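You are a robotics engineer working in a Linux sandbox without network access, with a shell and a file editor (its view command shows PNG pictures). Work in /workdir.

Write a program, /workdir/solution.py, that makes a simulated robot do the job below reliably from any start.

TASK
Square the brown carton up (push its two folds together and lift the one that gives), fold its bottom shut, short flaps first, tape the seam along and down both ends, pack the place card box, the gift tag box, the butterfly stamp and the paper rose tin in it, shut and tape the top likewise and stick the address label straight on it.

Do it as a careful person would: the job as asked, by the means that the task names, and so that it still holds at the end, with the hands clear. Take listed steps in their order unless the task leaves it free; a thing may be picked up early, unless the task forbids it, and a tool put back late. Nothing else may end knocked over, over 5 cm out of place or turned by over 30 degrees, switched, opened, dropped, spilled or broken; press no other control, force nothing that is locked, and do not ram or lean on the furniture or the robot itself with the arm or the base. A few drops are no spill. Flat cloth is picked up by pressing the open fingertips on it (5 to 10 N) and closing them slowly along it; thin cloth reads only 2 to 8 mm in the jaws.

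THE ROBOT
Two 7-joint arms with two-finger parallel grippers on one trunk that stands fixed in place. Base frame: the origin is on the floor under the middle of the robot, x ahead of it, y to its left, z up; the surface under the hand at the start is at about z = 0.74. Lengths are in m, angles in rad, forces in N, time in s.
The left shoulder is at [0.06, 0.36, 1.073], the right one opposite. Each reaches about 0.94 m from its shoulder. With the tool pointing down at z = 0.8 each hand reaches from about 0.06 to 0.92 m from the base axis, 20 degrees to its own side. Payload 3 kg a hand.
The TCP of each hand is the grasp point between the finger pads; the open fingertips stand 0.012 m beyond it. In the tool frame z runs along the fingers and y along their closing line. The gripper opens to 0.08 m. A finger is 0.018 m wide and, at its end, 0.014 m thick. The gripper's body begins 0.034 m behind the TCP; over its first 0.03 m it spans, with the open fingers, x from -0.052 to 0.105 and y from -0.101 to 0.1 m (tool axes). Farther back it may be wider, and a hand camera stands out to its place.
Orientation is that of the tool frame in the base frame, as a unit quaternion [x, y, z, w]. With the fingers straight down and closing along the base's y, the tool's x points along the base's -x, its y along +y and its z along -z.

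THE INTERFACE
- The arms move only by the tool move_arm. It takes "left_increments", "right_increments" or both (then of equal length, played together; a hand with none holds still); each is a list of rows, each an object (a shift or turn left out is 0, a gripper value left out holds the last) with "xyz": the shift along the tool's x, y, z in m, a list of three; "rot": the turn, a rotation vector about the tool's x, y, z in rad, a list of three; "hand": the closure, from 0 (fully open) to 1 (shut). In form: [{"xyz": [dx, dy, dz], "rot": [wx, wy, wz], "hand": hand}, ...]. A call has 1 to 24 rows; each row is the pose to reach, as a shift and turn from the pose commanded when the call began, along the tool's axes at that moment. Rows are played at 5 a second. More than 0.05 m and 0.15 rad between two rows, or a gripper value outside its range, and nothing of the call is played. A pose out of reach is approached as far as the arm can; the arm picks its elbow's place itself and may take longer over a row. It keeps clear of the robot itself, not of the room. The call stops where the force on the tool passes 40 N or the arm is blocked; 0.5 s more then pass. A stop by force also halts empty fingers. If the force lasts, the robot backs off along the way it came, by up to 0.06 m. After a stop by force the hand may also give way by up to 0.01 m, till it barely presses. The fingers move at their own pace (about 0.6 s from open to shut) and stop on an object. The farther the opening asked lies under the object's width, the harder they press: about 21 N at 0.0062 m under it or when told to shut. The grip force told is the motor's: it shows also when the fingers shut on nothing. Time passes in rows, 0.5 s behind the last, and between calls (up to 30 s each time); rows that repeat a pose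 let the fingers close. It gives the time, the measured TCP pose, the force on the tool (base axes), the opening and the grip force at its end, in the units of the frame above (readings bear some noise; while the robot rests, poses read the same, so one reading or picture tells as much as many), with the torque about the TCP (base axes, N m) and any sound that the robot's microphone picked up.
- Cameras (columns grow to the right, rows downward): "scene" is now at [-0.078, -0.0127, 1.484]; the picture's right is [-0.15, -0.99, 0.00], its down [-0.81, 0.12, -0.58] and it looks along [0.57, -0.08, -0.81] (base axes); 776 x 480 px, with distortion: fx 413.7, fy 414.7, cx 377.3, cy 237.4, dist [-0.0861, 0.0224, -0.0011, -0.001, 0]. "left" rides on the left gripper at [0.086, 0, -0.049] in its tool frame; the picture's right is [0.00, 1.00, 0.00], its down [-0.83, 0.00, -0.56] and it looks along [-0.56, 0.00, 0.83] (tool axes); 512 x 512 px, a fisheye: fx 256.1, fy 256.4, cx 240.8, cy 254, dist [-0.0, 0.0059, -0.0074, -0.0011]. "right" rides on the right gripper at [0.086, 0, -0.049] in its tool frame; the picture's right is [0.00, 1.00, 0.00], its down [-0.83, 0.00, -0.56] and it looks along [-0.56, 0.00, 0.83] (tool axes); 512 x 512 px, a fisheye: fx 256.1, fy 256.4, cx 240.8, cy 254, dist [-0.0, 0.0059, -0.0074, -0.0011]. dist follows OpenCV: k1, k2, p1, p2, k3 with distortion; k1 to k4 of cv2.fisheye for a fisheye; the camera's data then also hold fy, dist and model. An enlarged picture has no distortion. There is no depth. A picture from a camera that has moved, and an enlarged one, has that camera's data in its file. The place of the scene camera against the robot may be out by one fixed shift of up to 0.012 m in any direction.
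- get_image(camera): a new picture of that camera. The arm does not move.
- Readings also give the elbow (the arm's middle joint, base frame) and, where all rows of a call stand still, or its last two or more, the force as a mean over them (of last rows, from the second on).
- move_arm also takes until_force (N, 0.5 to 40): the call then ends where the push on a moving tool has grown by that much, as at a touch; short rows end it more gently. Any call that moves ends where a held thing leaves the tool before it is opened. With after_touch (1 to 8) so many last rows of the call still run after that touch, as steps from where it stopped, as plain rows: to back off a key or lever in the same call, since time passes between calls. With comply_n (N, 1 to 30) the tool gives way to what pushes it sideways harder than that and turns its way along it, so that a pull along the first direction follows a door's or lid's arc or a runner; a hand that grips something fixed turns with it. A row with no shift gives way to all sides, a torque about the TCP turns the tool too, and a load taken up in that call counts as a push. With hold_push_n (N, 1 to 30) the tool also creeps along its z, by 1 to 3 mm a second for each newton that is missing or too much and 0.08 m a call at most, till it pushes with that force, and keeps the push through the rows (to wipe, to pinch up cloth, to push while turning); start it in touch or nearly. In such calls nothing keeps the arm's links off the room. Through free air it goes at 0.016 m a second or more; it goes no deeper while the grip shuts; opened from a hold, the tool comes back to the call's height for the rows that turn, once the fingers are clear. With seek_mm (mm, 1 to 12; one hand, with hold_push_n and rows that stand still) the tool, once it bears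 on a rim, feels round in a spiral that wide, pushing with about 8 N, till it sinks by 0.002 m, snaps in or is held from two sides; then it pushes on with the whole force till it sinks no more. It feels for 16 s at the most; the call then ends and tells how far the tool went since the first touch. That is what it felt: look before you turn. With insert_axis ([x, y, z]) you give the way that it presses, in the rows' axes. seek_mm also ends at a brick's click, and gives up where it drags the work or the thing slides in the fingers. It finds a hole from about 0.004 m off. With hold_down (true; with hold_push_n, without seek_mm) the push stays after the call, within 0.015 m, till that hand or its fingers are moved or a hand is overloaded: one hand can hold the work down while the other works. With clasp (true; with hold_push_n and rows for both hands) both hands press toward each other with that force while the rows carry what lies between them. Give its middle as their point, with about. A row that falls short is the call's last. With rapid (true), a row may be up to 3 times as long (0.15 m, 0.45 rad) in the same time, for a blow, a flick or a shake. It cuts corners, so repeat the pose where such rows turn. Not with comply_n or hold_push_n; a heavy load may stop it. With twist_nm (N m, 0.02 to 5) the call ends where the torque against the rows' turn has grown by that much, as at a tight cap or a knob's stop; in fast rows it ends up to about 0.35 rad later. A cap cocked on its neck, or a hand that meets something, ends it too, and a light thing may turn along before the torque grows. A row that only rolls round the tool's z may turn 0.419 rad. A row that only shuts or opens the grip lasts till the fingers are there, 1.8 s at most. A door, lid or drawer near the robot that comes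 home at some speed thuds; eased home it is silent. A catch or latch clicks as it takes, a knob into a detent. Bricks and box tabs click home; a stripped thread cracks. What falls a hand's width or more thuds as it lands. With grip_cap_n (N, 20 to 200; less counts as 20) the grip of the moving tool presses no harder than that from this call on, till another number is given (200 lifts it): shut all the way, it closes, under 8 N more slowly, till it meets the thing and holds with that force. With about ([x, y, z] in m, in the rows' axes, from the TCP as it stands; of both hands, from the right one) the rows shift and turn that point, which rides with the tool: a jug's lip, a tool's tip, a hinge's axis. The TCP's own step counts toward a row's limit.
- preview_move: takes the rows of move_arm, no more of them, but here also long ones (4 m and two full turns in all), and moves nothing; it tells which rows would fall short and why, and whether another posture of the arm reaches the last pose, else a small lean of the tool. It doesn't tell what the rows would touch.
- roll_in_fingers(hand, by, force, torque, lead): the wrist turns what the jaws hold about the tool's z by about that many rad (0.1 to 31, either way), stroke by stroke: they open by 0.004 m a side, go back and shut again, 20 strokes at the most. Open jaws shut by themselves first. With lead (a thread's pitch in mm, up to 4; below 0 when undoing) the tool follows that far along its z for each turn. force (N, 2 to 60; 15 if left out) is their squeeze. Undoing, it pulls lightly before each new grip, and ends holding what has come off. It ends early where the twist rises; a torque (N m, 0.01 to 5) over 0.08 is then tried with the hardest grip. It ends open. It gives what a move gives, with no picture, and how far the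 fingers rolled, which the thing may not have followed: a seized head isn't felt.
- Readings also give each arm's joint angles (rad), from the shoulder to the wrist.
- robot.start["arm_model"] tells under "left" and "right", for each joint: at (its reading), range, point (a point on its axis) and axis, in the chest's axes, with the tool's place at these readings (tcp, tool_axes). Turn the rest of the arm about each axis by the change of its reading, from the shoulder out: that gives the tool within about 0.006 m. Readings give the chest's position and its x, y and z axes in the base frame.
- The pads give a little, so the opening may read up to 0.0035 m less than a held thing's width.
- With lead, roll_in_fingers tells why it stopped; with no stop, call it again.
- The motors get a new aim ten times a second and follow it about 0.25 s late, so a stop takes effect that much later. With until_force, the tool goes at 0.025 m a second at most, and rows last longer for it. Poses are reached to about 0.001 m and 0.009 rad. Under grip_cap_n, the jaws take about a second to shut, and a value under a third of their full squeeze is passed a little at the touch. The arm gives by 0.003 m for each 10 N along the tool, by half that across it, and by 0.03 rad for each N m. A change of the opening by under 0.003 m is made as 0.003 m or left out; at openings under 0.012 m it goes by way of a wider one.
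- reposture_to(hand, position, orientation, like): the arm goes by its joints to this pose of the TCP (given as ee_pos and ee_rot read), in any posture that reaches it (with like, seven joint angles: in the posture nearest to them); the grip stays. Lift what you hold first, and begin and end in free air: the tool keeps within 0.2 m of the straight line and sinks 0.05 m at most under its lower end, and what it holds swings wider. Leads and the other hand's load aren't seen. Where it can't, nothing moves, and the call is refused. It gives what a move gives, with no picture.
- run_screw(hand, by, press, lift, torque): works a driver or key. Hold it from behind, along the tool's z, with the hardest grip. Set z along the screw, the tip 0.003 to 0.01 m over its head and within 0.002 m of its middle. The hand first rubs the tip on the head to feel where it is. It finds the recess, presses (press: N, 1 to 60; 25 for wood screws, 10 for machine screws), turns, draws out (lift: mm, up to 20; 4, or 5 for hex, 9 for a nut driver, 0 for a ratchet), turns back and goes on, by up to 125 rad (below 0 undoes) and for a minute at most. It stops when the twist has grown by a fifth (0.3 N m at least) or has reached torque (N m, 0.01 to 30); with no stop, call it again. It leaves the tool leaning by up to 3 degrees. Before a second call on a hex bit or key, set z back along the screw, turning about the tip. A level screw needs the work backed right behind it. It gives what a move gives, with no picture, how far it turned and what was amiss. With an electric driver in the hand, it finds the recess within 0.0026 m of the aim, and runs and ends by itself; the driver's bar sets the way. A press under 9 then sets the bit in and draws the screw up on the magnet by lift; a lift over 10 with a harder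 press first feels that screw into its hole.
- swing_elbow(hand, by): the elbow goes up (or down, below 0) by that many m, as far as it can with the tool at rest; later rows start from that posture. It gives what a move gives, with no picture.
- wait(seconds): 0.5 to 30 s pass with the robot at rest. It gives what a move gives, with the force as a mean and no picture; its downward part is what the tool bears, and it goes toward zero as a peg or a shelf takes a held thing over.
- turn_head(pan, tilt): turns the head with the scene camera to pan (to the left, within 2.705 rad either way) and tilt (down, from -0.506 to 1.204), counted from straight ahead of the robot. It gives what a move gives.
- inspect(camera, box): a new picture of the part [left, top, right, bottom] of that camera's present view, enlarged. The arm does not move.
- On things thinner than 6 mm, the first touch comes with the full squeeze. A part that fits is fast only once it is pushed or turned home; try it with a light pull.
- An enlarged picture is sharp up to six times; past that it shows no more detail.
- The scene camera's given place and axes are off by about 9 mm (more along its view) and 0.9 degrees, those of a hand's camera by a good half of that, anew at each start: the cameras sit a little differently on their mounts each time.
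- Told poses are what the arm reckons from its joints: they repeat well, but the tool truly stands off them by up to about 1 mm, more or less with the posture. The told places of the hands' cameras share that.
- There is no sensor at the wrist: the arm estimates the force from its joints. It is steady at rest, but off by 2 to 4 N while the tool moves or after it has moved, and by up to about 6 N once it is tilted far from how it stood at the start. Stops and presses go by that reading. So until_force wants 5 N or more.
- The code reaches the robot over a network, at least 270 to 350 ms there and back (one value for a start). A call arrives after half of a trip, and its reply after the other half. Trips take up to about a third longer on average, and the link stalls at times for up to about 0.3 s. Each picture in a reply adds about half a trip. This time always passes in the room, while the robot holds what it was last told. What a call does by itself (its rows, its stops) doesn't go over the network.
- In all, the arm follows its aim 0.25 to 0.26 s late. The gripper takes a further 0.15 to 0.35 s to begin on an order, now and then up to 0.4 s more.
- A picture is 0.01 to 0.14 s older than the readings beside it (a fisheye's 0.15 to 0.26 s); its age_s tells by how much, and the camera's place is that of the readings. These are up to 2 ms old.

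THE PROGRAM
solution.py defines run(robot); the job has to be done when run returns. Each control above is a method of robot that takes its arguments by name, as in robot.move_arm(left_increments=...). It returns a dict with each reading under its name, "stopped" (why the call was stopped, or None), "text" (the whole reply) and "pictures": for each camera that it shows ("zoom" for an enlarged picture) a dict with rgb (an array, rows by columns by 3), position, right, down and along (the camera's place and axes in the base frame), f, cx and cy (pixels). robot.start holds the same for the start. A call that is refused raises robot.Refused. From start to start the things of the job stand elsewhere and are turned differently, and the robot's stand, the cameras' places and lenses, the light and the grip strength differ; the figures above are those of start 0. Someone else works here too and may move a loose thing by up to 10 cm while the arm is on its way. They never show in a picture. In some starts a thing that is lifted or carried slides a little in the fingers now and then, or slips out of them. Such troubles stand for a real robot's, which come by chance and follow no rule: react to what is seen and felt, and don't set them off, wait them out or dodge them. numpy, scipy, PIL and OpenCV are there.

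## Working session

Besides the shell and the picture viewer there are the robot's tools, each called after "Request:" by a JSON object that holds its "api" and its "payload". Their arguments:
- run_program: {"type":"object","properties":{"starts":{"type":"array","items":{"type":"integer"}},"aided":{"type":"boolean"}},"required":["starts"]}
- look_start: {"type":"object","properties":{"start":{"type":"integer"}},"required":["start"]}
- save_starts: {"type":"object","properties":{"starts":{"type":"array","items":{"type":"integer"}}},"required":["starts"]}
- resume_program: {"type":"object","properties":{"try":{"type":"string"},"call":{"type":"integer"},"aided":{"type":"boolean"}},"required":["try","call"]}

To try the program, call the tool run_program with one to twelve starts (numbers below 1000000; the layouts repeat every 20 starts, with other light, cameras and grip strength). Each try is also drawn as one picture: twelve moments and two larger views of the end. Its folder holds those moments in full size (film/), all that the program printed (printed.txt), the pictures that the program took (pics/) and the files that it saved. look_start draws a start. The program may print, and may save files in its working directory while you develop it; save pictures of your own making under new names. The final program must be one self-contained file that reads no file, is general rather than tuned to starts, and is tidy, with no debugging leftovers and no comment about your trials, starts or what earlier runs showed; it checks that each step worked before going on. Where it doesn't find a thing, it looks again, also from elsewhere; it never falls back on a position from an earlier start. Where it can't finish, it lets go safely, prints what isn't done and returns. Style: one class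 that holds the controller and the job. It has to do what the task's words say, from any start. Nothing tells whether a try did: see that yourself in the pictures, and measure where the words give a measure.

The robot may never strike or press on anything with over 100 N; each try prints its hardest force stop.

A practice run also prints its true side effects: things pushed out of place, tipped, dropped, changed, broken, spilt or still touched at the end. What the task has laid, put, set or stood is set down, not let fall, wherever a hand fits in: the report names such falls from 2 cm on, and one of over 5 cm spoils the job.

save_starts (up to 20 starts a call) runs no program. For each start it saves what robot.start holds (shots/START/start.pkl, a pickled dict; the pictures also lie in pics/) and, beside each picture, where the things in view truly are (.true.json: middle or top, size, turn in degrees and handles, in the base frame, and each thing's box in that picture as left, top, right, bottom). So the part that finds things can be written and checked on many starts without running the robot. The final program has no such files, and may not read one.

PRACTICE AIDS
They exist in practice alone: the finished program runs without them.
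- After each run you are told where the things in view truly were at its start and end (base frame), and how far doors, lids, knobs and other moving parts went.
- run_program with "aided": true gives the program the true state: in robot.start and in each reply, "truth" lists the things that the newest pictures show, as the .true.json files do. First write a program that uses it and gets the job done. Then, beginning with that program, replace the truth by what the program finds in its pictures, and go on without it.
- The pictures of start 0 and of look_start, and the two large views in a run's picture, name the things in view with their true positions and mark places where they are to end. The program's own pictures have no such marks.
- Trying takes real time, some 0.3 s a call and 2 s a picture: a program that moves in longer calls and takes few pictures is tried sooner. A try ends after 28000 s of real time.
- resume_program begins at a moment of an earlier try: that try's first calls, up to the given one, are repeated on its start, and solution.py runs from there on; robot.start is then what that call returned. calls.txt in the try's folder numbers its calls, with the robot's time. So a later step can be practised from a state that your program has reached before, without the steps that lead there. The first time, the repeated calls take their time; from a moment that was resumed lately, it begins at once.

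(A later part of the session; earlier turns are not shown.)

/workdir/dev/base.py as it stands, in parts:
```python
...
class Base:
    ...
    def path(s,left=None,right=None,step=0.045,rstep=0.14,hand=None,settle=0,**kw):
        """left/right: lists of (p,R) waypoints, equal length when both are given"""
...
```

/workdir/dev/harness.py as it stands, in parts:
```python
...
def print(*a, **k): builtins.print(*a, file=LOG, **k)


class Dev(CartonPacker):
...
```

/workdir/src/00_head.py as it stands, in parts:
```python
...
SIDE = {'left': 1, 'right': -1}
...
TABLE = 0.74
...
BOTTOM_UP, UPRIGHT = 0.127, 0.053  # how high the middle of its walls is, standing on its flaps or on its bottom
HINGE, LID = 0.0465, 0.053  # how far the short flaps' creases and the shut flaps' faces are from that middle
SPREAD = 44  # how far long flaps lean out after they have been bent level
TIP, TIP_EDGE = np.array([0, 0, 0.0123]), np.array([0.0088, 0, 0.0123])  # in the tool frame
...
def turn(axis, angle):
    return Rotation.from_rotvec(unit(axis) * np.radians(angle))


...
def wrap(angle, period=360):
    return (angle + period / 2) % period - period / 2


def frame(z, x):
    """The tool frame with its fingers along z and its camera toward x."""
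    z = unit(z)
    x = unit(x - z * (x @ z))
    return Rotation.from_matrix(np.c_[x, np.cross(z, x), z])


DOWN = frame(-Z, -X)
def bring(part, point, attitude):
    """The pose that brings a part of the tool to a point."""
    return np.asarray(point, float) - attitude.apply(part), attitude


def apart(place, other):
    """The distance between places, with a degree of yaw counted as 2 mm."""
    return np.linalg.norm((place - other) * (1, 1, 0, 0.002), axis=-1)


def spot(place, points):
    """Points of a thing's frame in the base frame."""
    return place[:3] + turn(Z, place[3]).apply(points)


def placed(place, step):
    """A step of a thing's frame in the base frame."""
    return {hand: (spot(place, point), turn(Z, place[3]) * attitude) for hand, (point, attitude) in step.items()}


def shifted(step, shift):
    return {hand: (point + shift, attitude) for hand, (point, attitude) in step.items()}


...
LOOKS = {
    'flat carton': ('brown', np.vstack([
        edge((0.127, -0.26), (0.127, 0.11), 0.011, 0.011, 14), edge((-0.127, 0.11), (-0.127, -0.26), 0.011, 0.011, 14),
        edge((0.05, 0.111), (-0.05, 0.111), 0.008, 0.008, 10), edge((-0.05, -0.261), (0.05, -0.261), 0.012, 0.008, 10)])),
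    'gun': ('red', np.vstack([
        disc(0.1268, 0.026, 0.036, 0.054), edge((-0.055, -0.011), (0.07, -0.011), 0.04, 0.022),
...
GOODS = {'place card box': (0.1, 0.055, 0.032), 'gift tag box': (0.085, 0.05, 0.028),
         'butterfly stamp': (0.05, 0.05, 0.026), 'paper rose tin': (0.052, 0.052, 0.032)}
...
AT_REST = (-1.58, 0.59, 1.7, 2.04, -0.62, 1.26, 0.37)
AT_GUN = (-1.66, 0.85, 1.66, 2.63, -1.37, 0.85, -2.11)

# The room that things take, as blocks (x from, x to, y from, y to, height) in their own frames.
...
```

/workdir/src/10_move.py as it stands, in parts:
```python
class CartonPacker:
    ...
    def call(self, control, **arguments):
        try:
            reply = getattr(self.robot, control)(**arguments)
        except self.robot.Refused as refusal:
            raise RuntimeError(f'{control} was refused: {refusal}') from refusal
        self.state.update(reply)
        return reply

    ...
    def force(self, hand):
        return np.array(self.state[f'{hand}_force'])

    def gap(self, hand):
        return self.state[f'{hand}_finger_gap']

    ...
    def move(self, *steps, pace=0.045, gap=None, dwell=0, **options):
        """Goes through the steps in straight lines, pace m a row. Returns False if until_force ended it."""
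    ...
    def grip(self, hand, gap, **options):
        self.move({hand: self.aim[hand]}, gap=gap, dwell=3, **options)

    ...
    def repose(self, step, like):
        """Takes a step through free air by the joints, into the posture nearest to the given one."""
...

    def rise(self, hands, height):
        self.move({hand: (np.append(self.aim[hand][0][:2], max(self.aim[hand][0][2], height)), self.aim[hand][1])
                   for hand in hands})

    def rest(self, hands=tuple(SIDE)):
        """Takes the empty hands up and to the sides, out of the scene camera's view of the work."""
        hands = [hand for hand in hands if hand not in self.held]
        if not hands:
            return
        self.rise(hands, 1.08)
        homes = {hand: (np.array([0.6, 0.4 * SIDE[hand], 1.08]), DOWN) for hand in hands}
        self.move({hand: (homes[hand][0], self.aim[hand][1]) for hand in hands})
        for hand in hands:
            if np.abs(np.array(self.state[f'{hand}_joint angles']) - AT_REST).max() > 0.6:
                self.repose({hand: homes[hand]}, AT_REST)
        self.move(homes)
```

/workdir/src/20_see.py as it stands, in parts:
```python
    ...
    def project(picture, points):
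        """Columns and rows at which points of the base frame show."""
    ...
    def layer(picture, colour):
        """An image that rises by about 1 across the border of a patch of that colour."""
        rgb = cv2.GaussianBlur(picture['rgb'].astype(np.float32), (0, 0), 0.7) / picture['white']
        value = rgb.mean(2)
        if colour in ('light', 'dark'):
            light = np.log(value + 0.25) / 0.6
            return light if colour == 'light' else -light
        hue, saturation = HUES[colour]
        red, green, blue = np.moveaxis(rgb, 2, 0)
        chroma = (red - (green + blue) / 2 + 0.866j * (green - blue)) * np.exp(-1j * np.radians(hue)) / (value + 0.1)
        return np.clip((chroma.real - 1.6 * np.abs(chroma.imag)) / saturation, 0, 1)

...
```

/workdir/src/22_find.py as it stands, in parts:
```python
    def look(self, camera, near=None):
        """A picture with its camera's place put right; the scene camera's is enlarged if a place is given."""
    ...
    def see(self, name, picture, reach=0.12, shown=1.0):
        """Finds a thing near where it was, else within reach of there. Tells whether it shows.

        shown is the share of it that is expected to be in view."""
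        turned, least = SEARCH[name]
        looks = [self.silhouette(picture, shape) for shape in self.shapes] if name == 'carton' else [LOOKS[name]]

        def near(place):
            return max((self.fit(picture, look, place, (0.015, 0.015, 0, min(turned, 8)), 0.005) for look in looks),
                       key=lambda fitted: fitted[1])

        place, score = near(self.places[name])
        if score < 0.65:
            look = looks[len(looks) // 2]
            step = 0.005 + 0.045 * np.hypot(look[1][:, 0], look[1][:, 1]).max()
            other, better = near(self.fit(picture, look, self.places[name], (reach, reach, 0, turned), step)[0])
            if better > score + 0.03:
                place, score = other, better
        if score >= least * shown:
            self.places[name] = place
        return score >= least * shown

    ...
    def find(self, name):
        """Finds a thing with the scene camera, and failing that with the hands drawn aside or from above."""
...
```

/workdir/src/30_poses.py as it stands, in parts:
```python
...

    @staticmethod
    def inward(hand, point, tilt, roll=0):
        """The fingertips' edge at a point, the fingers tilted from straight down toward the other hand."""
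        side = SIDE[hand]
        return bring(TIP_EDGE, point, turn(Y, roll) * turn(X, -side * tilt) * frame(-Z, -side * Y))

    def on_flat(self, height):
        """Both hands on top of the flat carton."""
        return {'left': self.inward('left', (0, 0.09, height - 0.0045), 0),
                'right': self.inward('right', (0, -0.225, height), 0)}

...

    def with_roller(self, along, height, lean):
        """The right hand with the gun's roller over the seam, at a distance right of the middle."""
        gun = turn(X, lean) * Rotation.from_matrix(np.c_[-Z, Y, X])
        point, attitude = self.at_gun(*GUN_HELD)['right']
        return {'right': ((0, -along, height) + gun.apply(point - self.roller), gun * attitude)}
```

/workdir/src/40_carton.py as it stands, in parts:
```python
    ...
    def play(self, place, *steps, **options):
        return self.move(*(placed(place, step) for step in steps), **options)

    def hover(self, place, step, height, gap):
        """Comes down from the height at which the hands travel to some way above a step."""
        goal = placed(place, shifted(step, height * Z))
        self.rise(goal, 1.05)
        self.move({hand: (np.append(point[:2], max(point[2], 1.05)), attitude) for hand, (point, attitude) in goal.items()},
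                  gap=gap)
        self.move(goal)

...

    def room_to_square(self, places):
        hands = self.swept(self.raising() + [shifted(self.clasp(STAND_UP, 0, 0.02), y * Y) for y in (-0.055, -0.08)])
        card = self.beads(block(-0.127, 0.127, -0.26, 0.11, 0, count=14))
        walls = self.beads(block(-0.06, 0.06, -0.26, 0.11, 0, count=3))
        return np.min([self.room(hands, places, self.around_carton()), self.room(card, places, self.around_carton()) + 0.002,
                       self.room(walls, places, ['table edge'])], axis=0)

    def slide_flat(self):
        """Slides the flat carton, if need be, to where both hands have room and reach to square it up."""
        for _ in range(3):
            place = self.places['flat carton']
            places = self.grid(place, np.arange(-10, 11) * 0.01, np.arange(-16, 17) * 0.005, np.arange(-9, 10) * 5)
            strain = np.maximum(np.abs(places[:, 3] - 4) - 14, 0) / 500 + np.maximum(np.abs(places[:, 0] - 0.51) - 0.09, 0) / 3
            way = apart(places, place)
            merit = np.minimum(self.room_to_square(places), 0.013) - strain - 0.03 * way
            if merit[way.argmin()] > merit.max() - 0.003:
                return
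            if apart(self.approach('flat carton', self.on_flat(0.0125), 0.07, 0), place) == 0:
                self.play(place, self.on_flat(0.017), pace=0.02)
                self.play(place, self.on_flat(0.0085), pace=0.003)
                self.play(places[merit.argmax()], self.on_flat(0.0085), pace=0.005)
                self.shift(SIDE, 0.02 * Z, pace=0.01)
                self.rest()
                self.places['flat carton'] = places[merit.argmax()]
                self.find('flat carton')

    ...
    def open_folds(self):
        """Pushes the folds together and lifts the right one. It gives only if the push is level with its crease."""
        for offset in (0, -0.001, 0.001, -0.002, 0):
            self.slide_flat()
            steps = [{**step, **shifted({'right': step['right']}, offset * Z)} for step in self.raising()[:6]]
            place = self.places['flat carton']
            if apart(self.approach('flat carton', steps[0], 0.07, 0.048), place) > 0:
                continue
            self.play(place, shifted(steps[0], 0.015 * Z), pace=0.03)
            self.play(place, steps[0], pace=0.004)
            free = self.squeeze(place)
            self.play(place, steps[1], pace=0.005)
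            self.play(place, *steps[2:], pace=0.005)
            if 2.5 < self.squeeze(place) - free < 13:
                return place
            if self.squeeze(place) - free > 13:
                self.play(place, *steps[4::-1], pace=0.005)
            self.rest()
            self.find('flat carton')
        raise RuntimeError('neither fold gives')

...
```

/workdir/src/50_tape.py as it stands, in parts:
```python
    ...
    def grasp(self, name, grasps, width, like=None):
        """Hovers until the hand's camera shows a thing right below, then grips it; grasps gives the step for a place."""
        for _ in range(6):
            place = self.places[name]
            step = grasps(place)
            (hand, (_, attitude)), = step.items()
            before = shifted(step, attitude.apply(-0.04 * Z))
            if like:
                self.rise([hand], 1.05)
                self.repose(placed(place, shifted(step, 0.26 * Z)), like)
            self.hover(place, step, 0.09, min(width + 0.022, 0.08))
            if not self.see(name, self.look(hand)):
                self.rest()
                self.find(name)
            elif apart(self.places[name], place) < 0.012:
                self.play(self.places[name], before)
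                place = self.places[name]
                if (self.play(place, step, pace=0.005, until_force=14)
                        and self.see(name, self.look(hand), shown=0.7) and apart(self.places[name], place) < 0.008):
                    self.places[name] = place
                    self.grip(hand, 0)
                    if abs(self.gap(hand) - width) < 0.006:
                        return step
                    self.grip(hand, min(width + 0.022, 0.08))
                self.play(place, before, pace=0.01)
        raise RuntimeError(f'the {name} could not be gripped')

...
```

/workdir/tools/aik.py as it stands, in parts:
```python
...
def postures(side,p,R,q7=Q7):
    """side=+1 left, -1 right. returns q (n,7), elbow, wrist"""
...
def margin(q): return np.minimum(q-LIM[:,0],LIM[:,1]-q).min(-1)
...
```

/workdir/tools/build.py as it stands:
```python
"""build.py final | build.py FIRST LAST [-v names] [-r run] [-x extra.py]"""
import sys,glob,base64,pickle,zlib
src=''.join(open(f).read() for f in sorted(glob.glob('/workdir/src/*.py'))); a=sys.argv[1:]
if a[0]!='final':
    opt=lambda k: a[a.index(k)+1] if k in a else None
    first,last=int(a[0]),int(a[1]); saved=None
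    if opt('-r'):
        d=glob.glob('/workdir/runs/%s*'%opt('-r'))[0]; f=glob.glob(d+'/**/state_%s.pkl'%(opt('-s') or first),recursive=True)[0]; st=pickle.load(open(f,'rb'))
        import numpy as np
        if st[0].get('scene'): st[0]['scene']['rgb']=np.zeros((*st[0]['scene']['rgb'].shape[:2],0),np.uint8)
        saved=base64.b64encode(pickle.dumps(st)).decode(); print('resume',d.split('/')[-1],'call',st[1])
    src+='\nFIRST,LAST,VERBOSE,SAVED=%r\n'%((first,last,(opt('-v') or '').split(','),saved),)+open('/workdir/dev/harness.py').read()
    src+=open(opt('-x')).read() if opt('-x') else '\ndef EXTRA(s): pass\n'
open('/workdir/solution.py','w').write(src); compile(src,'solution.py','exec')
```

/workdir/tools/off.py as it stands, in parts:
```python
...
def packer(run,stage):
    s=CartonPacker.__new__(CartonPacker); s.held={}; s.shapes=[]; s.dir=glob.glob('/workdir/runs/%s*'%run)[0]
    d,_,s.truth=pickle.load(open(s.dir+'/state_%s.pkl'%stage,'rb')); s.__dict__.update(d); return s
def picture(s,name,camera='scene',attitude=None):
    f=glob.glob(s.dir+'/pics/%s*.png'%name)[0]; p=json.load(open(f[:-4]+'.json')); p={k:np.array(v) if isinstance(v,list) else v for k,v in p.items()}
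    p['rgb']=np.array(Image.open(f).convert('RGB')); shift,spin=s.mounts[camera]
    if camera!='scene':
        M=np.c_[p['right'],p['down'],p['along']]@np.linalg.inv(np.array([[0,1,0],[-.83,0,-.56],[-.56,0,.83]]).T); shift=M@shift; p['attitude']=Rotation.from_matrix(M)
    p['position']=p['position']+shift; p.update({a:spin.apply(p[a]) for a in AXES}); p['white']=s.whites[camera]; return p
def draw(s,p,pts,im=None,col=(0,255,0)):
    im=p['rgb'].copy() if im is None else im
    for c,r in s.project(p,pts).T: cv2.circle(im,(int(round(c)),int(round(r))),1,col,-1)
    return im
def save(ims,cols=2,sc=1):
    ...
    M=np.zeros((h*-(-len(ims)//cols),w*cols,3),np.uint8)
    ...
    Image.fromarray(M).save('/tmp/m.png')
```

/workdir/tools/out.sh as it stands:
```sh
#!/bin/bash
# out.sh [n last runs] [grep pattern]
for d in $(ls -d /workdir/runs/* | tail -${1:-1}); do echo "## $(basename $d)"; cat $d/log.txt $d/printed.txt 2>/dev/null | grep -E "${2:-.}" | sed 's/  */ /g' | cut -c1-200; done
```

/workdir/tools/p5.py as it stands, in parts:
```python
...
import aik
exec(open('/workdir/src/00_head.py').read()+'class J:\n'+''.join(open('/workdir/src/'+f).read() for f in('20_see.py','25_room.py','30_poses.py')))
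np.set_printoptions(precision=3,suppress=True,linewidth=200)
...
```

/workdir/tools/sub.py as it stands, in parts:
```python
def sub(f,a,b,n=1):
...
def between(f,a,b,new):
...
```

Request:
{"api": "run_program", "payload": {"starts": [7], "aided": true}}

```text
start 7: the program ran to its end; ended at 115 s after 77 calls; force stops 0; side effects: none; picture: runs/069_start7/film.png
truly, at the start (base frame, m): brown carton middle [0.51, 0.07, 0.742], turned -90.0 degrees; place card box middle [0.523, 0.368, 0.762], turned 101.0 degrees; brown carton inside top [0.465, 0.07, 0.818], turned -90.0 degrees; gift tag box middle [0.502, 0.46, 0.76], turned 101.0 degrees; butterfly stamp middle [0.653, 0.393, 0.759], turned 106.0 degrees; paper rose tin middle [0.635, 0.486, 0.762], turned 101.0 degrees; address label middle [0.544, -0.435, 0.815], turned -90.0 degrees; carton leaflet middle [0.83, -0.02, 0.873], turned -90.0 degrees; brown carton back top flap middle [0.599, -0.08, 0.751], turned to 0.0 degrees (shut 90.0, open 0.0); brown carton back wall middle [0.51, -0.08, 0.751], turned to 178.0 degrees (shut 90.0, open 0.0); red parcel tape gun middle [0.53, -0.29, 0.769], turned 0.0 degrees; order board middle [0.575, 0.426, 0.743], turned 101.0 degrees; brown carton front top flap middle [0.599, 0.07, 0.742], turned to 0.0 degrees (shut 90.0, open 0.0); brown carton back bottom flap middle [0.421, -0.08, 0.751], turned to 0.0 degrees (shut 90.0, open 0.0); brown carton left top flap middle [0.595, 0.105, 0.748], turned to 0.0 degrees (shut 90.0, open 0.0); brown carton left bottom flap middle [0.425, 0.105, 0.748], turned to 0.0 degrees (shut 90.0, open 0.0)
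truly, at the end (base frame, m): brown carton middle [0.51, 0.07, 0.742], turned -90.0 degrees; place card box middle [0.523, 0.368, 0.762], turned 101.0 degrees; brown carton inside top [0.465, 0.07, 0.818], turned -90.0 degrees; gift tag box middle [0.502, 0.46, 0.76], turned 101.0 degrees; butterfly stamp middle [0.653, 0.393, 0.759], turned 106.0 degrees; paper rose tin middle [0.635, 0.486, 0.762], turned 101.0 degrees; address label middle [0.544, -0.435, 0.815], turned -90.0 degrees; red parcel tape gun middle [0.53, -0.29, 0.769], turned 0.0 degrees; brown carton left top flap middle [0.595, 0.105, 0.748], turned to 0.0 degrees (shut 90.0, open 0.0); brown carton back wall middle [0.51, -0.08, 0.751], turned to 178.0 degrees (shut 90.0, open 0.0); brown carton back top flap middle [0.599, -0.08, 0.751], turned to 0.0 degrees (shut 90.0, open 0.0); brown carton front top flap middle [0.599, 0.07, 0.742], turned to 0.0 degrees (shut 90.0, open 0.0); brown carton left wall middle [0.51, 0.105, 0.748], turned to 2.0 degrees (shut 90.0, open 0.0); brown carton back bottom flap middle [0.421, -0.08, 0.751], turned to 0.0 degrees (shut 90.0, open 0.0); label feeder middle [0.57, -0.435, 0.777], turned -90.0 degrees; brown carton left bottom flap middle [0.425, 0.105, 0.748], turned to 0.0 degrees (shut 90.0, open 0.0)
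truly, parts that move: brown carton back top flap turns from 90 (shut) to 0 (open) degrees: 0 at the start, 0 to 0 on the way, 0 at the end; brown carton back wall turns from 90 (shut) to 0 (open) degrees: 178 at the start, 178 to 178 on the way, 178 at the end; brown carton front top flap turns from 90 (shut) to 0 (open) degrees: 0 at the start, 0 to 0 on the way, 0 at the end; brown carton back bottom flap turns from 90 (shut) to 0 (open) degrees: 0 at the start, 0 to 0 on the way, 0 at the end; brown carton left top flap turns from 90 (shut) to 0 (open) degrees: 0 at the start, 0 to 0 on the way, 0 at the end; brown carton left bottom flap turns from 90 (shut) to 0 (open) degrees: 0 at the start, 0 to 0 on the way, 0 at the end; brown carton left wall turns from 90 (shut) to 0 (open) degrees: 2 at the start, 2 to 2 on the way, 2 at the end; brown carton front bottom flap turns from 90 (shut) to 0 (open) degrees: 0 at the start, 0 to 0 on the way, 0 at the end
```

```bash
cd /workdir; cat $(ls -d runs/* | tail -1)/log.txt | sed 's/  */ /g' | cut -c1-400
```

```text
{'stopped': None, 'text': 'every row is in reach', 'every row is in reach': '', 'truth': [{'name': 'brown carton', 'centre': [0.51, 0.07, 0.742], 'size': [0.22, 0.101, 0.004], 'yaw': -90.0, 'tilt': 0, 'foot_top_z': [0.74, 0.743]}, {'name': 'place card box', 'centre': [0.523, 0.368, 0.762], 'size': [0.055, 0.1, 0.032], 'yaw': 101.0, 'tilt': 0, 'foot_top_z': [0.746, 0.778]}, {'name': 'brown carton i
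(0.4, 0.07, 0) 0 left [ 0.13 -0.55 0.25 2.66 0.32 1. 1.74] every row is in reach
(0.4, 0.07, 0) 0 right [ 0.12 -0.56 0.24 2.67 0.3 1. 1.73] every row is in reach
(0.4, 0.07, 0) -0.7 left [-0.42 -0.73 0.74 2.63 0.67 1.16 1.46] every row is in reach
(0.4, 0.07, 0) -0.7 right [-0.42 -0.73 0.72 2.64 0.66 1.16 1.44] every row is in reach
(0.42, 0.07, 15) 0 left [ 0.04 -0.64 0.37 2.71 0.4 0.98 1.97] every row is in reach
(0.42, 0.07, 15) 0 right [ 0.38 -0.24 -0.07 2.39 0.15 0.99 1.54] every row is in reach
(0.42, 0.07, 15) -0.7 left [-0.42 -0.83 0.77 2.68 0.74 1.17 1.7 ] every row is in reach
(0.42, 0.07, 15) -0.7 right [-0.65 -0.39 0.9 2.37 0.5 1.08 1.27] every row is in reach
(0.42, 0.07, -10) 0 left [ 0.34 -0.39 0.01 2.54 0.17 0.97 1.66] every row is in reach
(0.42, 0.07, -10) 0 right [ 0.13 -0.68 0.28 2.76 0.35 1. 1.91] every row is in reach
(0.42, 0.07, -10) -0.7 left [-0.51 -0.56 0.8 2.51 0.6 1.12 1.31] every row is in reach
(0.42, 0.07, -10) -0.7 right [-0.36 -0.86 0.71 2.71 0.71 1.2 1.62] every row is in reach
(0.5, 0.07, 0) 0 left [ 0.22 -0.23 0.08 2.4 0.19 0.94 1.76] every row is in reach
(0.5, 0.07, 0) 0 right [ 0.21 -0.24 0.08 2.4 0.19 0.95 1.75] every row is in reach
(0.5, 0.07, 0) -0.7 left [-0.72 -0.41 0.96 2.37 0.55 1.06 1.5 ] every row is in reach
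(0.5, 0.07, 0) -0.7 right [-0.72 -0.41 0.95 2.38 0.55 1.06 1.47] every row is in reach
(0.5, 0.2, -8) 0 left [ 0.41 -0.25 -0.37 2.39 0.06 1. 1.44] every row is in reach
(0.5, 0.2, -8) 0 right [-0.11 -0.24 0.68 2.36 0.33 0.91 2.07] every row is in reach
(0.5, 0.2, -8) -0.7 left [-0.78 -0.31 0.76 2.37 0.4 1.08 1.18] every row is in reach
(0.5, 0.2, -8) -0.7 right [-0.85 -0.76 1.25 2.3 0.91 1.23 1.66] every row is in reach
(0.5, 0.0, 15) 0 left [-0.16 -0.31 0.63 2.42 0.36 0.91 2.07] every row is in reach
(0.5, 0.0, 15) 0 right [ 0.44 -0.05 -0.31 2.18 0.14 1.03 1.37] every row is in reach
(0.5, 0.0, 15) -0.7 left [-0.93 -0.93 1.2 2.35 1.02 1.35 1.61] every row is in reach
(0.5, 0.0, 15) -0.7 right [-0.88 -0.09 1. 2.18 0.25 1.05 1.3 ] every row is in reach
(0.6, 0.07, 0) 0 left [0.17 0.05 0.09 2.08 0.16 0.99 1.74] every row is in reach
(0.6, 0.07, 0) 0 right [ 0.27 0.04 -0.04 2.08 0.17 0.99 1.71] every row is in reach
(0.6, 0.07, 0) -0.7 left [-0.33 0.06 0.6 2.08 0.12 0.98 1.76] every row is in reach
(0.6, 0.07, 0) -0.7 right [-0.29 0.05 0.53 2.08 0.14 0.99 1.74] every row is in reach
(0.6, 0.07, 15) 0 left [-0.08 -0.06 0.36 2.22 0.18 0.92 2.01] every row is in reach
(0.6, 0.07, 15) 0 right [ 0.27 0.28 -0.05 1.76 0.17 1.12 1.45] every row is in reach
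(0.6, 0.07, 15) -0.7 left [-1.06 -0.21 1.3 2.2 0.4 0.97 1.85] every row is in reach
(0.6, 0.07, 15) -0.7 right [-0.12 0.29 0.38 1.76 0.03 1.1 1.54] every row is in reach
(0.6, 0.07, -10) 0 left [ 0.29 0.13 -0.04 1.97 0.17 1.05 1.55] every row is in reach
(0.6, 0.07, -10) 0 right [ 0.04 -0.11 0.22 2.26 0.19 0.93 1.9 ] every row is in reach
(0.6, 0.07, -10) -0.7 left [-0.28 0.15 0.55 1.97 0.07 1.04 1.62] every row is in reach
(0.6, 0.07, -10) -0.7 right [-0.94 -0.26 1.16 2.25 0.45 0.99 1.71] every row is in reach
114.1
```

```bash
cd /workdir && ls runs/068_start9/pics runs/068_start13/pics | tr '\n' ' '; cat > /tmp/a.py <<'E'
exec(open('/workdir/tools/off.py').read())
ims=[]
for run,cam,n in (('068_start9','left',0),('068_start13','right',1)):
    s=packer(run,1); print(run,{k:np.round(v[0]*1e3,1) for k,v in s.mounts.items()})
    fs=sorted(glob.glob(s.dir+'/pics/*_%s.png'%cam)); f=fs[1].split('/')[-1][:-4]
    p=picture(s,f,cam); im=p['rgb'].copy()
    R=p['attitude']; tcp=p['position']-R.apply(s.mounts[cam][0])-R.apply([0.086,0,-0.049])
    im=draw(s,p,tcp+R.apply(LOOKS['finger pads'][1][:,:3]),im)
    for nme in (['board',*GOODS] if cam=='left' else ['label','gun']): im=draw(s,p,spot(s.places[nme],LOOKS[nme][1][:,:3]),im,(255,0,0))
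    ims.append(im)
save(ims,2,1.4)
E
python3 /tmp/a.py
```

```text
runs/068_start13/pics: 000_left.json 000_left.png 000_right.json 000_right.png 000_scene.json 000_scene.png 009_scene.json 009_scene.png 012_left.json 012_left.png 013_left.json 013_left.png 014_right.json 014_right.png 015_right.json 015_right.png 018_right.json 018_right.png 023_scene.json 023_scene.png 024_scene.json 024_scene.png 028_scene.json 028_scene.png  runs/068_start9/pics: 000_left.json 000_left.png 000_right.json 000_right.png 000_scene.json 000_scene.png 009_scene.json 009_scene.png 011_left.json 011_left.png 013_left.json 013_left.png 014_right.json 014_right.png 015_right.json 015_right.png 018_right.json 018_right.png 023_scene.json 023_scene.png 024_scene.json 024_scene.png 028_scene.json 028_scene.png 068_start9 {'scene': array([-3.8,  9.9,  7.6]), 'left': array([ 10.,   0., -10.]), 'right': array([ 2. , -1.5, -1. ])}
068_start13 {'scene': array([ -3.1, -13.4,  18.4]), 'left': array([-0.5,  2.5, -0.2]), 'right': array([-2.8, -2.3,  7.5])}
```

View /tmp/m.png

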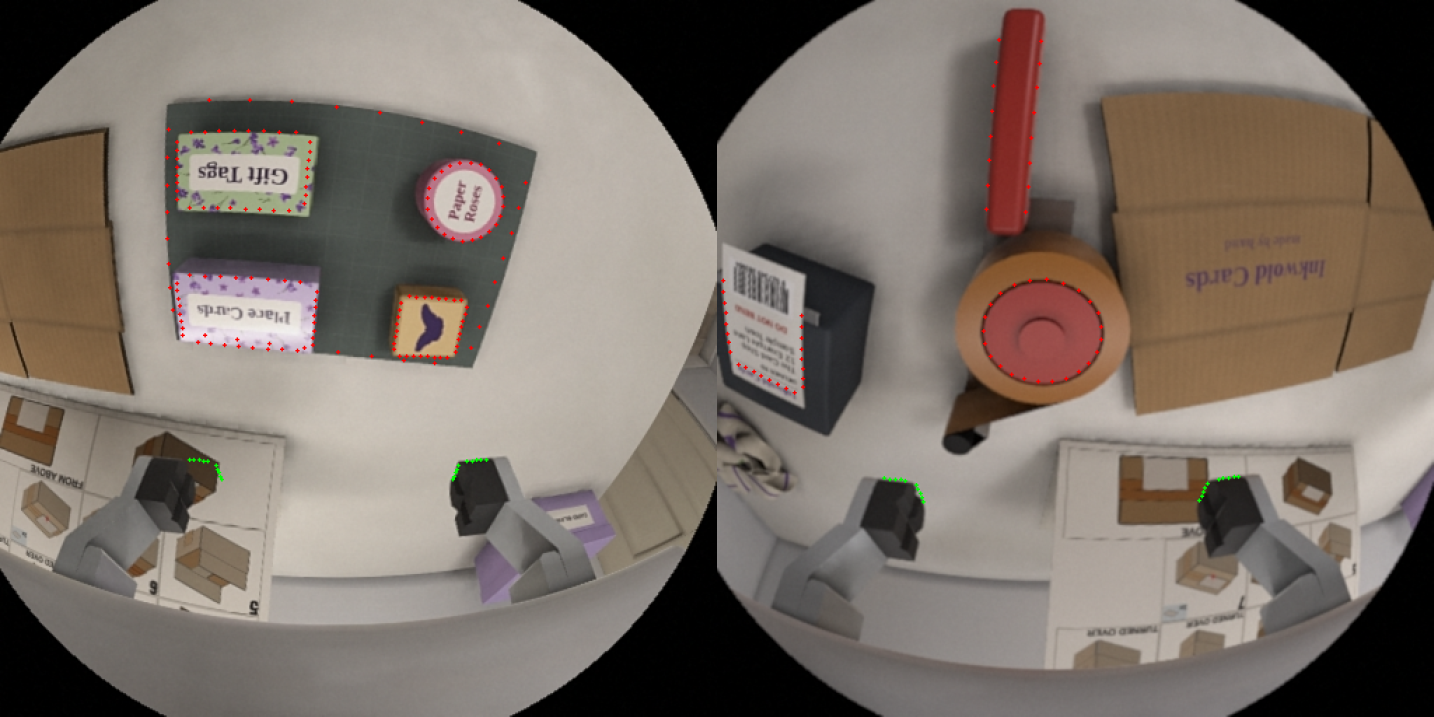

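```bash
cd /workdir
cat > tools/p10.py <<'E'
import sys; sys.path.insert(0,'/workdir/tools')
from p5 import *
def best(p,R):
    q,e,w=aik.postures(-1,p,R); k=(e[:,2]>0.95)&(e[:,1]<-0.15)
    if not k.any(): return -1,None
    m=aik.margin(q[k]); return m.max(),q[k][m.argmax()]
for n in range(20):
    L=A[n]['feeder']; out=[]
    for cam in (-1,1):
        for pitch in (50,60,70):
            R=turn(Z,L[3])*frame(turn(Y,pitch).apply(X),cam*Y); p=spot(L,(-0.044,0,0.077))-R.apply(TIP)
            m,q=best(p,R); out.append('%5.2f'%m)
            if pitch==60: out.append(str(np.round(q,1)) if q is not None else '')
    print(n,L[[0,1,3]],*out)
for x,y in((0.42,-0.05),(0.42,0.2),(0.5,0.05),(0.58,-0.05),(0.58,0.22)):
    C=np.array([x,y,TABLE,-15]); out=[]
    for cam in (-1,1):
        for pitch in (50,60,70):
            R=turn(Z,75)*frame(turn(Y,pitch).apply(X),cam*Y); p=spot(C,(0.038,-0.044,0.12))-R.apply(TIP)
            m,q=best(p,R); out.append('%5.2f'%m)
            if pitch==60: out.append(str(np.round(q,1)) if q is not None else '')
    print(x,y,*out)
E
python3 tools/p10.py | sed 's/  */ /g'
```

```text
0 [ 0.439 -0.511 -18. ] 0.18 0.30 [-1.9 0.4 1.2 2.7 -2.6 0.3 0.5] 0.42 0.18 0.30 [-1.9 0.4 1.2 2.7 -2.6 0.3 -2.7] 0.43
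1 [ 0.504 -0.389 -40. ] 0.47 0.51 [ 1.2 0.5 -1.2 2.5 -2.1 -0.1 1.4] 0.37 0.51 0.51 [ 1.3 0.6 -0.9 2.5 2.1 -0.1 0.8] 0.37
2 [ 0.543 -0.468 1. ] 0.43 0.56 [-1.5 0.6 1. 2.5 -2.3 0.2 -0.1] 0.50 0.43 0.56 [ 0.1 0.3 -0.2 2.5 2.3 0.2 -0.8] 0.50
3 [ 0.58 -0.53 36. ] 0.64 0.68 [-1.8 1. 1.1 2.4 -1.1 0.4 -2.1] 0.72 0.70 0.71 [ 0.7 0.9 -1.2 2.3 1.7 1.1 -0.7] 0.74
4 [ 0.627 -0.475 31. ] 0.67 0.73 [-1.6 1. 1. 2.3 -1.3 0.3 -1.7] 0.77 0.74 0.75 [ 0.7 0.6 -1. 2.3 1.7 0.8 -0.5] 0.78
5 [ 0.433 -0.347 -38. ] 0.30 0.36 [ 1.6 0.5 -1.4 2.7 -2.3 -0.1 1.7] 0.36 0.31 0.40 [ 1.6 0.5 -1.3 2.6 -2.4 -0.1 -1.2] 0.37
6 [ 0.587 -0.505 -34. ] 0.58 0.69 [ 0.9 0.7 -0.9 2.3 2. 0.1 -2.7] 0.63 0.58 0.70 [-0.3 0.3 -0.1 2.3 -2. 0.1 -2.5] 0.63
7 [ 0.544 -0.435 0. ] 0.39 0.53 [-1.4 0.6 1. 2.5 -2.3 0.2 0.1] 0.51 0.39 0.53 [ 0.6 0.3 -0.6 2.5 2.3 0.2 -0.7] 0.51
8 [ 0.521 -0.468 7. ] 0.43 0.53 [-1.6 0.6 1. 2.5 -2.3 0.1 -0.2] 0.45 0.43 0.53 [-0.6 0.2 0.4 2.5 2.3 0.1 -1.1] 0.45
9 [ 0.521 -0.459 22. ] 0.55 0.54 [-1.6 0.6 0.9 2.5 -2. -0. -0.8] 0.45 0.55 0.54 [-1.3 0.4 1.1 2.5 2. -0. -1.2] 0.44
10 [ 0.406 -0.306 8. ] 0.03 0.15 [-1.7 0.3 1.6 2.9 -2.7 0.3 0.8] 0.26 0.03 0.15 [ 2. 0.3 -1.5 2.9 2.7 0.3 -0.7] 0.26
11 [ 0.632 -0.492 -22. ] 0.53 0.77 [-0.9 0.5 0.5 2.3 -2. 0.2 0.3] 0.74 0.53 0.78 [ 0.8 0.7 -0.8 2.3 2. 0.2 0.2] 0.74
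12 [ 0.476 -0.317 -15. ] 0.30 0.39 [ 0.9 0.2 -0.8 2.7 -2.5 0.1 1.3] 0.47 0.30 0.39 [ 0.9 0.2 -0.8 2.7 -2.5 0.1 -1.9] 0.47
13 [ 0.459 -0.399 -25. ] 0.25 0.33 [ 1.6 0.6 -1.2 2.7 2.5 0.2 -3.1] 0.43 0.25 0.33 [ 0.8 0.1 -0.9 2.7 -2.5 0.2 -1.8] 0.43
14 [ 0.499 -0.448 8. ] 0.36 0.45 [-1.7 0.6 1.1 2.6 -2.4 0.1 -0.1] 0.47 0.36 0.46 [-0.6 0.2 0.4 2.6 2.4 0.1 -1.2] 0.47
15 [ 0.538 -0.516 9. ] 0.56 0.61 [-1.6 0.7 0.9 2.4 -2.1 0. -0.6] 0.52 0.56 0.61 [-1. 0.3 0.7 2.4 2. 0. -1. ] 0.52
16 [ 0.544 -0.335 0. ] 0.35 0.51 [-1. 0.4 0.9 2.5 -2.4 0.2 0.5] 0.52 0.35 0.51 [ 1.3 0.5 -1. 2.5 2.3 0.2 -0.3] 0.52
17 [ 0.572 -0.517 15. ] 0.69 0.63 [-1.7 0.8 1. 2.4 -1.7 0.1 -1.1] 0.62 0.69 0.64 [-0.9 0.4 0.6 2.4 1.6 0.1 -0.7] 0.62
18 [ 0.501 -0.527 20. ] 0.55 0.46 [-2.1 1. 1.1 2.6 -1.7 0.4 -1.5] 0.46 0.55 0.46 [-1.1 0.3 0.7 2.6 1.6 0.2 -0.8] 0.46
19 [ 0.468 -0.418 -4. ] 0.19 0.31 [-1.7 0.4 1.2 2.7 -2.5 0.3 0.4] 0.44 0.19 0.31 [ 1.2 0.3 -1.2 2.7 2.5 0.3 -0.7] 0.44
0.42 -0.05 0.50 0.46 [-1.2 1.2 1.3 2.6 -1.6 0.7 -1.5] 0.49 0.50 0.46 [ 2. 0.5 -1.4 2.6 1.7 0.8 -0.5] 0.49
0.42 0.2 0.75 0.85 [-0.2 0.9 1. 2.1 -1.4 0.3 -1.1] 0.98 0.94 0.88 [ 1.3 0.5 -0.3 2.1 1.3 0.3 0.1] 0.97
0.5 0.05 0.73 0.80 [-0.6 0.9 1.1 2.2 -1.2 0.3 -1.6] 0.85 0.81 0.82 [ 1.2 0.4 -0.5 2.2 1.4 0.5 -0.3] 0.86
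0.58 -0.05 0.77 0.85 [-0.8 0.9 1.1 2.2 -0.8 0.3 -2.1] 0.91 0.89 0.91 [ 1.1 0.5 -0.7 2.1 1.4 0.7 -0.4] 0.96
0.58 0.22 0.74 0.95 [ 0.7 0.7 0.1 1.7 0.6 0.4 -2.7] 0.98 0.99 1.00 [ 0.8 0.7 -0.1 1.6 0.8 0.4 0.4] 0.98
```

```bash
cd /workdir && cat > /tmp/ed.py <<'E'
exec(open('/workdir/tools/sub.py').read())
sub('00_head.py',"AT_GUN = (-1.66, 0.85, 1.66, 2.63, -1.37, 0.85, -2.11)\n","""ELBOW_UP = (0.0, -0.4, 0.0, 2.4, 0.0, 1.0, 2.0)
AT_GUN = (-1.66, 0.85, 1.66, 2.63, -1.37, 0.85, -2.11)
AT_LABEL = (-1.5, 0.6, 1.05, 2.55, -2.3, 0.15, 0.0)
""")
between('40_carton.py',"    def hover(self","    def room_to_square",'''    def hover(self, place, step, height, gap, like=None):
        """Comes down from the height at which the hands travel to some way above a step, in a posture if given."""
        goal = placed(place, shifted(step, height * Z))
        above = {hand: (np.append(point[:2], max(point[2], 1.05)), attitude) for hand, (point, attitude) in goal.items()}
        if like:
            self.rise(goal, 1.05)
            self.repose(above, like)
        self.move(self.lifted(goal, 1.05), above, goal, gap=gap)

    def approach(self, name, step, height, gap, like=None):
        """Hovers over a thing and looks whether it is still there; if not, finds it anew and comes again."""
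        for _ in range(4):
            place = self.places[name]
            self.hover(place, step, height, gap, like)
            if self.see(name, self.look('scene', place), shown=0.5) and apart(self.places[name], place) < 0.014:
                self.places[name] = place
                return place
            self.rest()
            self.find(name)
        raise RuntimeError(f'the {name} does not stay in one place')

''')
sub('40_carton.py',"self.on_flat(0.0125), 0.07, 0), place)","self.on_flat(0.0125), 0.07, 0, ELBOW_UP), place)")
sub('40_carton.py',"steps[0], 0.07, 0.048), place)","steps[0], 0.07, 0.048, ELBOW_UP), place)")
between('10_move.py',"    def rise(self","    def rest(self",'''    def lifted(self, hands, height):
        """The step that takes hands straight up to a height, unless they are higher."""
        return {hand: (np.append(self.aim[hand][0][:2], max(self.aim[hand][0][2], height)), self.aim[hand][1])
                for hand in hands}

    def rise(self, hands, height):
        if any(self.aim[hand][0][2] < height - 0.005 for hand in hands):
            self.move(self.lifted(hands, height))

''')
sub('10_move.py',"""        self.rise(hands, 1.08)
        homes = {hand: (np.array([0.6, 0.4 * SIDE[hand], 1.08]), DOWN) for hand in hands}
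        self.move({hand: (homes[hand][0], self.aim[hand][1]) for hand in hands})
""","""        homes = {hand: (np.array([0.6, 0.4 * SIDE[hand], 1.08]), DOWN) for hand in hands}
        self.move(self.lifted(hands, 1.08), {hand: (homes[hand][0], self.aim[hand][1]) for hand in hands})
""")
sub('50_tape.py',"""            if like:
                self.rise([hand], 1.05)
                self.repose(placed(place, shifted(step, 0.26 * Z)), like)
            self.hover(place, step, 0.09, min(width + 0.022, 0.08))""","""            self.hover(place, step, 0.09, min(width + 0.022, 0.08), like)""")
sub('20_see.py',"""            light = np.log(value + 0.25) / 0.6
            return light if colour == 'light' else -light""","""            light = np.log(value + 0.25) / 0.6
            return cv2.morphologyEx(light, cv2.MORPH_CLOSE, np.ones((5, 5))) if colour == 'light' else -light""")
sub('22_find.py',"        if score < 0.65:\n","        if score < 0.65 or apart(place, self.places[name]) > 0.014:\n")
sub('30_poses.py',"    def with_roller(self",'''    @staticmethod
    def at_label(along, height):
        """The right hand's fingertips over the label's middle line, slanting so that they close across its faces."""
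        return {'right': bring(TIP, (along, 0, FEEDER + height), turn(Y, 55) * frame(X, -Y))}

    def with_roller(self''')
sub('00_head.py',"SPREAD = 44","FEEDER = 0.075  # how high the label lies in its own frame\nSPREAD = 44")
E
cat tools/sub.py; python3 /tmp/ed.py
cat > dev/x4.py <<'E'
def EXTRA(s):
    def lab(tag, box=None):
        t = s.truth['address label']
        print(tag, '#%d' % Dev.calls, np.round(turn(Z, -goal[3]).apply(np.array(t['centre']) - goal[:3]) * 1e3 - (0, 0, 75)), 'yaw %.0f tilt %.0f' % (wrap(t['yaw'] + 90 - goal[3]), t['tilt']), t['size'], t['foot_top_z'], np.round(s.force('right'), 1), '%.4f' % s.gap('right'))
    def zoom(p, r=60):
        c, w = s.project(s.scene, p); s.call('inspect', camera='scene', box=[int(c - r), int(w - r * 0.75), int(c + r), int(w + r * 0.75)])
    s.see('carton', s.look('scene', s.places['carton']))
    carton = s.places['carton']; top = UPRIGHT + LID
    goal = np.append(spot(carton, (0.038, 0, top - FEEDER)), carton[3] + 90)
    place = s.places['label']
    s.hover(place, s.at_label(-0.072, -0.004), 0.05, 0.032, AT_LABEL)
    s.see('label', s.look('right')); place = s.places['label']
    s.play(place, s.at_label(-0.072, -0.004), s.at_label(-0.036, -0.004), pace=0.01); s.look('right'); lab('at')
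    s.play(place, s.at_label(-0.044, 0.003), pace=0.003, gap=0.012)
    s.grip('right', 0); s.look('right'); lab('shut')
    s.play(place, s.at_label(-0.064, 0.013), s.at_label(-0.094, 0.063), pace=0.005); s.look('right'); lab('pulled')
    arc = lambda a: s.at_label(0.057 - 0.1 * np.cos(np.radians(a)), 0.1 * np.sin(np.radians(a)))
    s.hover(goal, arc(55), 0.03, None); s.look('right'); zoom(goal[:3] + 0.1 * Z); lab('hover')
    print(np.round(s.state['right_joint angles'], 2))
    for a in (55, 40, 25, 12, 7):
        s.play(goal, arc(a), pace=0.005); zoom(goal[:3] + 0.1 * Z); lab('arc %d' % a)
    s.look('right')
    s.grip('right', 0.012); zoom(goal[:3] + 0.1 * Z); lab('open')
    s.play(goal, s.at_label(-0.058, 0.014), pace=0.003); zoom(goal[:3] + 0.1 * Z); lab('back')
    s.play(goal, s.at_label(-0.075, 0.014), pace=0.003); zoom(goal[:3] + 0.1 * Z); lab('back')
    s.play(goal, s.at_label(-0.085, 0.06), pace=0.01); s.look('right'); zoom(goal[:3] + 0.1 * Z); lab('up')
    s.rest(); zoom(goal[:3] + 0.1 * Z); lab('rest')
E
python3 tools/build.py 13 13 -r 067 -v S -x dev/x4.py
```

```text
def sub(f,a,b,n=1):
    p=('/workdir/src/' if f[0].isdigit() else '/workdir/')+f; s=open(p).read(); assert a in s,(f,a); open(p,'w').write(s.replace(a,b) if n==0 else s.replace(a,b,n))
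def between(f,a,b,new):
    p=('/workdir/src/' if f[0].isdigit() else '/workdir/')+f; s=open(p).read(); i=s.index(a); j=s.index(b,i+1) if b else len(s); open(p,'w').write(s[:i]+new+s[j:])
resume 067_start7 call 528
```

```bash
cd /workdir && cat > /tmp/ed.py <<'E'
exec(open('/workdir/tools/sub.py').read())
sub('40_carton.py',"self.move(self.lifted(goal, 1.05), above, goal, gap=gap)","self.move(*[self.lifted(goal, 1.05)] * 2, above, above, goal, gap=gap)")
sub('10_move.py',"self.move(self.lifted(hands, 1.08), {hand","self.move(*[self.lifted(hands, 1.08)] * 2, {hand")
E
python3 /tmp/ed.py; python3 tools/build.py 13 13 -r 067 -v S -x dev/x4.py
```

```text
resume 067_start7 call 528
```

Request:
{"api": "resume_program", "payload": {"try": "067_start7", "call": 528, "aided": true}}

```text
start 7: the program ran to its end; ended at 1079 s after 27 calls; force stops 1, the hardest at 43 N; side effects: oc label is still touched; picture: runs/070_start7/film.png
truly, at the start (base frame, m): brown carton middle [0.51, 0.07, 0.742], turned -90.0 degrees; place card box middle [0.523, 0.368, 0.762], turned 101.0 degrees; brown carton inside top [0.465, 0.07, 0.818], turned -90.0 degrees; gift tag box middle [0.502, 0.46, 0.76], turned 101.0 degrees; butterfly stamp middle [0.653, 0.393, 0.759], turned 106.0 degrees; paper rose tin middle [0.635, 0.486, 0.762], turned 101.0 degrees; address label middle [0.544, -0.435, 0.815], turned -90.0 degrees; carton leaflet middle [0.83, -0.02, 0.873], turned -90.0 degrees; brown carton back top flap middle [0.599, -0.08, 0.751], turned to 0.0 degrees (shut 90.0, open 0.0); brown carton back wall middle [0.51, -0.08, 0.751], turned to 178.0 degrees (shut 90.0, open 0.0); red parcel tape gun middle [0.53, -0.29, 0.769], turned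 0.0 degrees; order board middle [0.575, 0.426, 0.743], turned 101.0 degrees; brown carton front top flap middle [0.599, 0.07, 0.742], turned to 0.0 degrees (shut 90.0, open 0.0); brown carton back bottom flap middle [0.421, -0.08, 0.751], turned to 0.0 degrees (shut 90.0, open 0.0); brown carton left top flap middle [0.595, 0.105, 0.748], turned to 0.0 degrees (shut 90.0, open 0.0); brown carton left bottom flap middle [0.425, 0.105, 0.748], turned to 0.0 degrees (shut 90.0, open 0.0)
truly, at the end (base frame, m): brown carton middle [0.619, 0.062, 0.792], turned -126.0 degrees; place card box middle [0.56, 0.098, 0.759], turned -127.0 degrees; gift tag box middle [0.559, 0.101, 0.789], turned -127.0 degrees; butterfly stamp middle [0.581, 0.085, 0.816], turned -125.0 degrees; paper rose tin middle [0.536, 0.116, 0.819], turned -100.0 degrees; address label middle [0.586, 0.083, 0.855], turned -37.0 degrees; brown carton right top flap middle [0.51, 0.046, 0.839], turned to 90.3 degrees (shut 90.0, open 0.0); brown carton front top flap middle [0.588, 0.084, 0.843], turned to 90.3 degrees (shut 90.0, open 0.0); brown carton back top flap middle [0.522, 0.125, 0.843], turned to 90.2 degrees (shut 90.0, open 0.0); brown carton right wall middle [0.489, 0.014, 0.792], turned to 87.5 degrees (shut 90.0, open 0.0); brown carton left top flap middle [0.6, 0.163, 0.839], turned to 90.0 degrees (shut 90.0, open 0.0); brown carton right bottom flap middle [0.51, 0.046, 0.745], turned to 89.7 degrees (shut 90.0, open 0.0); brown carton front bottom flap middle [0.588, 0.084, 0.742], turned to 90.0 degrees (shut 90.0, open 0.0); brown carton back wall middle [0.491, 0.147, 0.792], turned to 92.5 degrees (shut 90.0, open 0.0); brown carton back bottom flap middle [0.522, 0.125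, 0.742], turned to 90.0 degrees (shut 90.0, open 0.0); brown carton left bottom flap middle [0.6, 0.163, 0.745], turned to 89.7 degrees (shut 90.0, open 0.0)
truly, parts that move: brown carton back top flap turns from 90 (shut) to 0 (open) degrees: 0 at the start, -44.9 to 90.3 on the way, 90.2 at the end; brown carton back wall turns from 90 (shut) to 0 (open) degrees: 178 at the start, 92.4 to 178 on the way, 92.5 at the end; brown carton front top flap turns from 90 (shut) to 0 (open) degrees: 0 at the start, -42.4 to 90.3 on the way, 90.3 at the end; brown carton back bottom flap turns from 90 (shut) to 0 (open) degrees: 0 at the start, 0 to 90.1 on the way, 90 at the end; brown carton left top flap turns from 90 (shut) to 0 (open) degrees: 0 at the start, 0 to 166.4 on the way, 90 at the end; brown carton left bottom flap turns from 90 (shut) to 0 (open) degrees: 0 at the start, 0 to 89.9 on the way, 89.7 at the end; brown carton right top flap turns from 90 (shut) to 0 (open) degrees: 1.4 at the start, 1.4 to 170.7 on the way, 90.3 at the end; brown carton right wall turns from 90 (shut) to 0 (open) degrees: 87.5 at the start, 87.5 to 87.6 on the way, 87.5 at the end
```

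```bash
cd /workdir; tools/out.sh 1; ls $(ls -d runs/* | tail -1)/pics/*.png | sed 's/.*\///' | tr '\n' ' '
```

```text
## 070_start7
 #529 see carton True score 0.80 moved [-16.6 -2.2 -12.6] err carton -2.8 -2.6 -0.1
 #532 see label True score 1.00 moved [-1.9 -2.2 -0.6] err label -2.6 -1.2 -0.1
at #534 [-438. -272. -31.] yaw -54 tilt 0 [0.076, 0.114, 0.0] [0.814, 0.816] [0.7 1.8 0.3] 0.0318
shut #537 [-439. -271. -23.] yaw -54 tilt 0 [0.076, 0.114, 0.0] [0.815, 0.83] [ 2. -0.9 12. ] 0.0066
pulled #539 [-472. -229. 3.] yaw -55 tilt 36 [0.076, 0.114, 0.0] [0.815, 0.883] [ 1.5 1.7 -1.4] 0.0000
hover #542 [25. -1. 69.] yaw -1 tilt 63 [0.076, 0.114, 0.0] [0.865, 0.966] [0. 1.2 1.2] 0.0000
[-0.25 0.59 0.91 2.05 -0.92 0.21 -1.21]
arc 55 #544 [32. -0. 44.] yaw -1 tilt 53 [0.076, 0.114, 0.0] [0.844, 0.936] [-0.4 0.5 1. ] 0.0000
arc 40 #546 [21. -1. 36.] yaw -1 tilt 40 [0.076, 0.114, 0.0] [0.844, 0.919] [0. 1.1 0.7] 0.0000
arc 25 #548 [11. -1. 25.] yaw -1 tilt 25 [0.076, 0.114, 0.0] [0.844, 0.897] [-0.3 2.7 0.2] 0.0000
arc 12 #550 [ 7. -0. 14.] yaw -1 tilt 1 [0.076, 0.114, 0.0] [0.844, 0.876] [1.4 1. 3.1] 0.0003
arc 7 #552 [ 8. 1. 10.] yaw -1 tilt 0 [0.076, 0.114, 0.0] [0.844, 0.868] [-0.8 -0.8 7.5] 0.0010
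FAILED at call 554
 File "solution.py", line 1115, in EXTRA
 s.grip('right', 0.012); zoom(goal[:3] + 0.1 * Z); lab('open')
 ~~~~~~^^^^^^^^^^^^^^^^
 File "solution.py", line 265, in grip
 self.move({hand: self.aim[hand]}, gap=gap, dwell=3, **options)
 ~~~~~~~~~^^^^^^^^^^^^^^^^^^^^^^^^^^^^^^^^^^^^^^^^^^^^^^^^^^^^^
 File "solution.py", line 258, in move
 raise RuntimeError(stopped or f'the {short[0]} hand fell short of its pose')
RuntimeError: the right hand fell short of its pose
left [0.599 0.401 1.08 ] [ 3.8 -2.3 -2.4] [-1.59 0.57 1.71 2.05 -0.6 1.24 0.36]
right [0.553 0.04 0.876] [0.5 1.2 1.5] [ 0.11 0.58 0.39 2.09 -1.25 -0.11 -0.84]
time_s: 1078.3
left_ee_pos: [0.5992, 0.4006, 1.0802]
left_ee_rot: [0.001, 1.0, 0.0, 0.002]
left_force: [3.8, -2.3, -2.4]
left_mean force: [3.8, -2.38, -2.41]
left_ft_torque: [0.07, 0.37, 0.05]
left_finger_gap: 0.0633
left_gripper_force: 0.0
left_joint angles: [-1.592, 0.571, 1.709, 2.047, -0.6, 1.24
594_zoom.png 595_zoom.png 599_right.png 601_right.png 604_right.png 606_right.png 608_right.png 609_zoom.png 611_zoom.png 613_zoom.png 615_zoom.png 617_zoom.png 619_zoom.png 620_right.png 622_scene.png 
```

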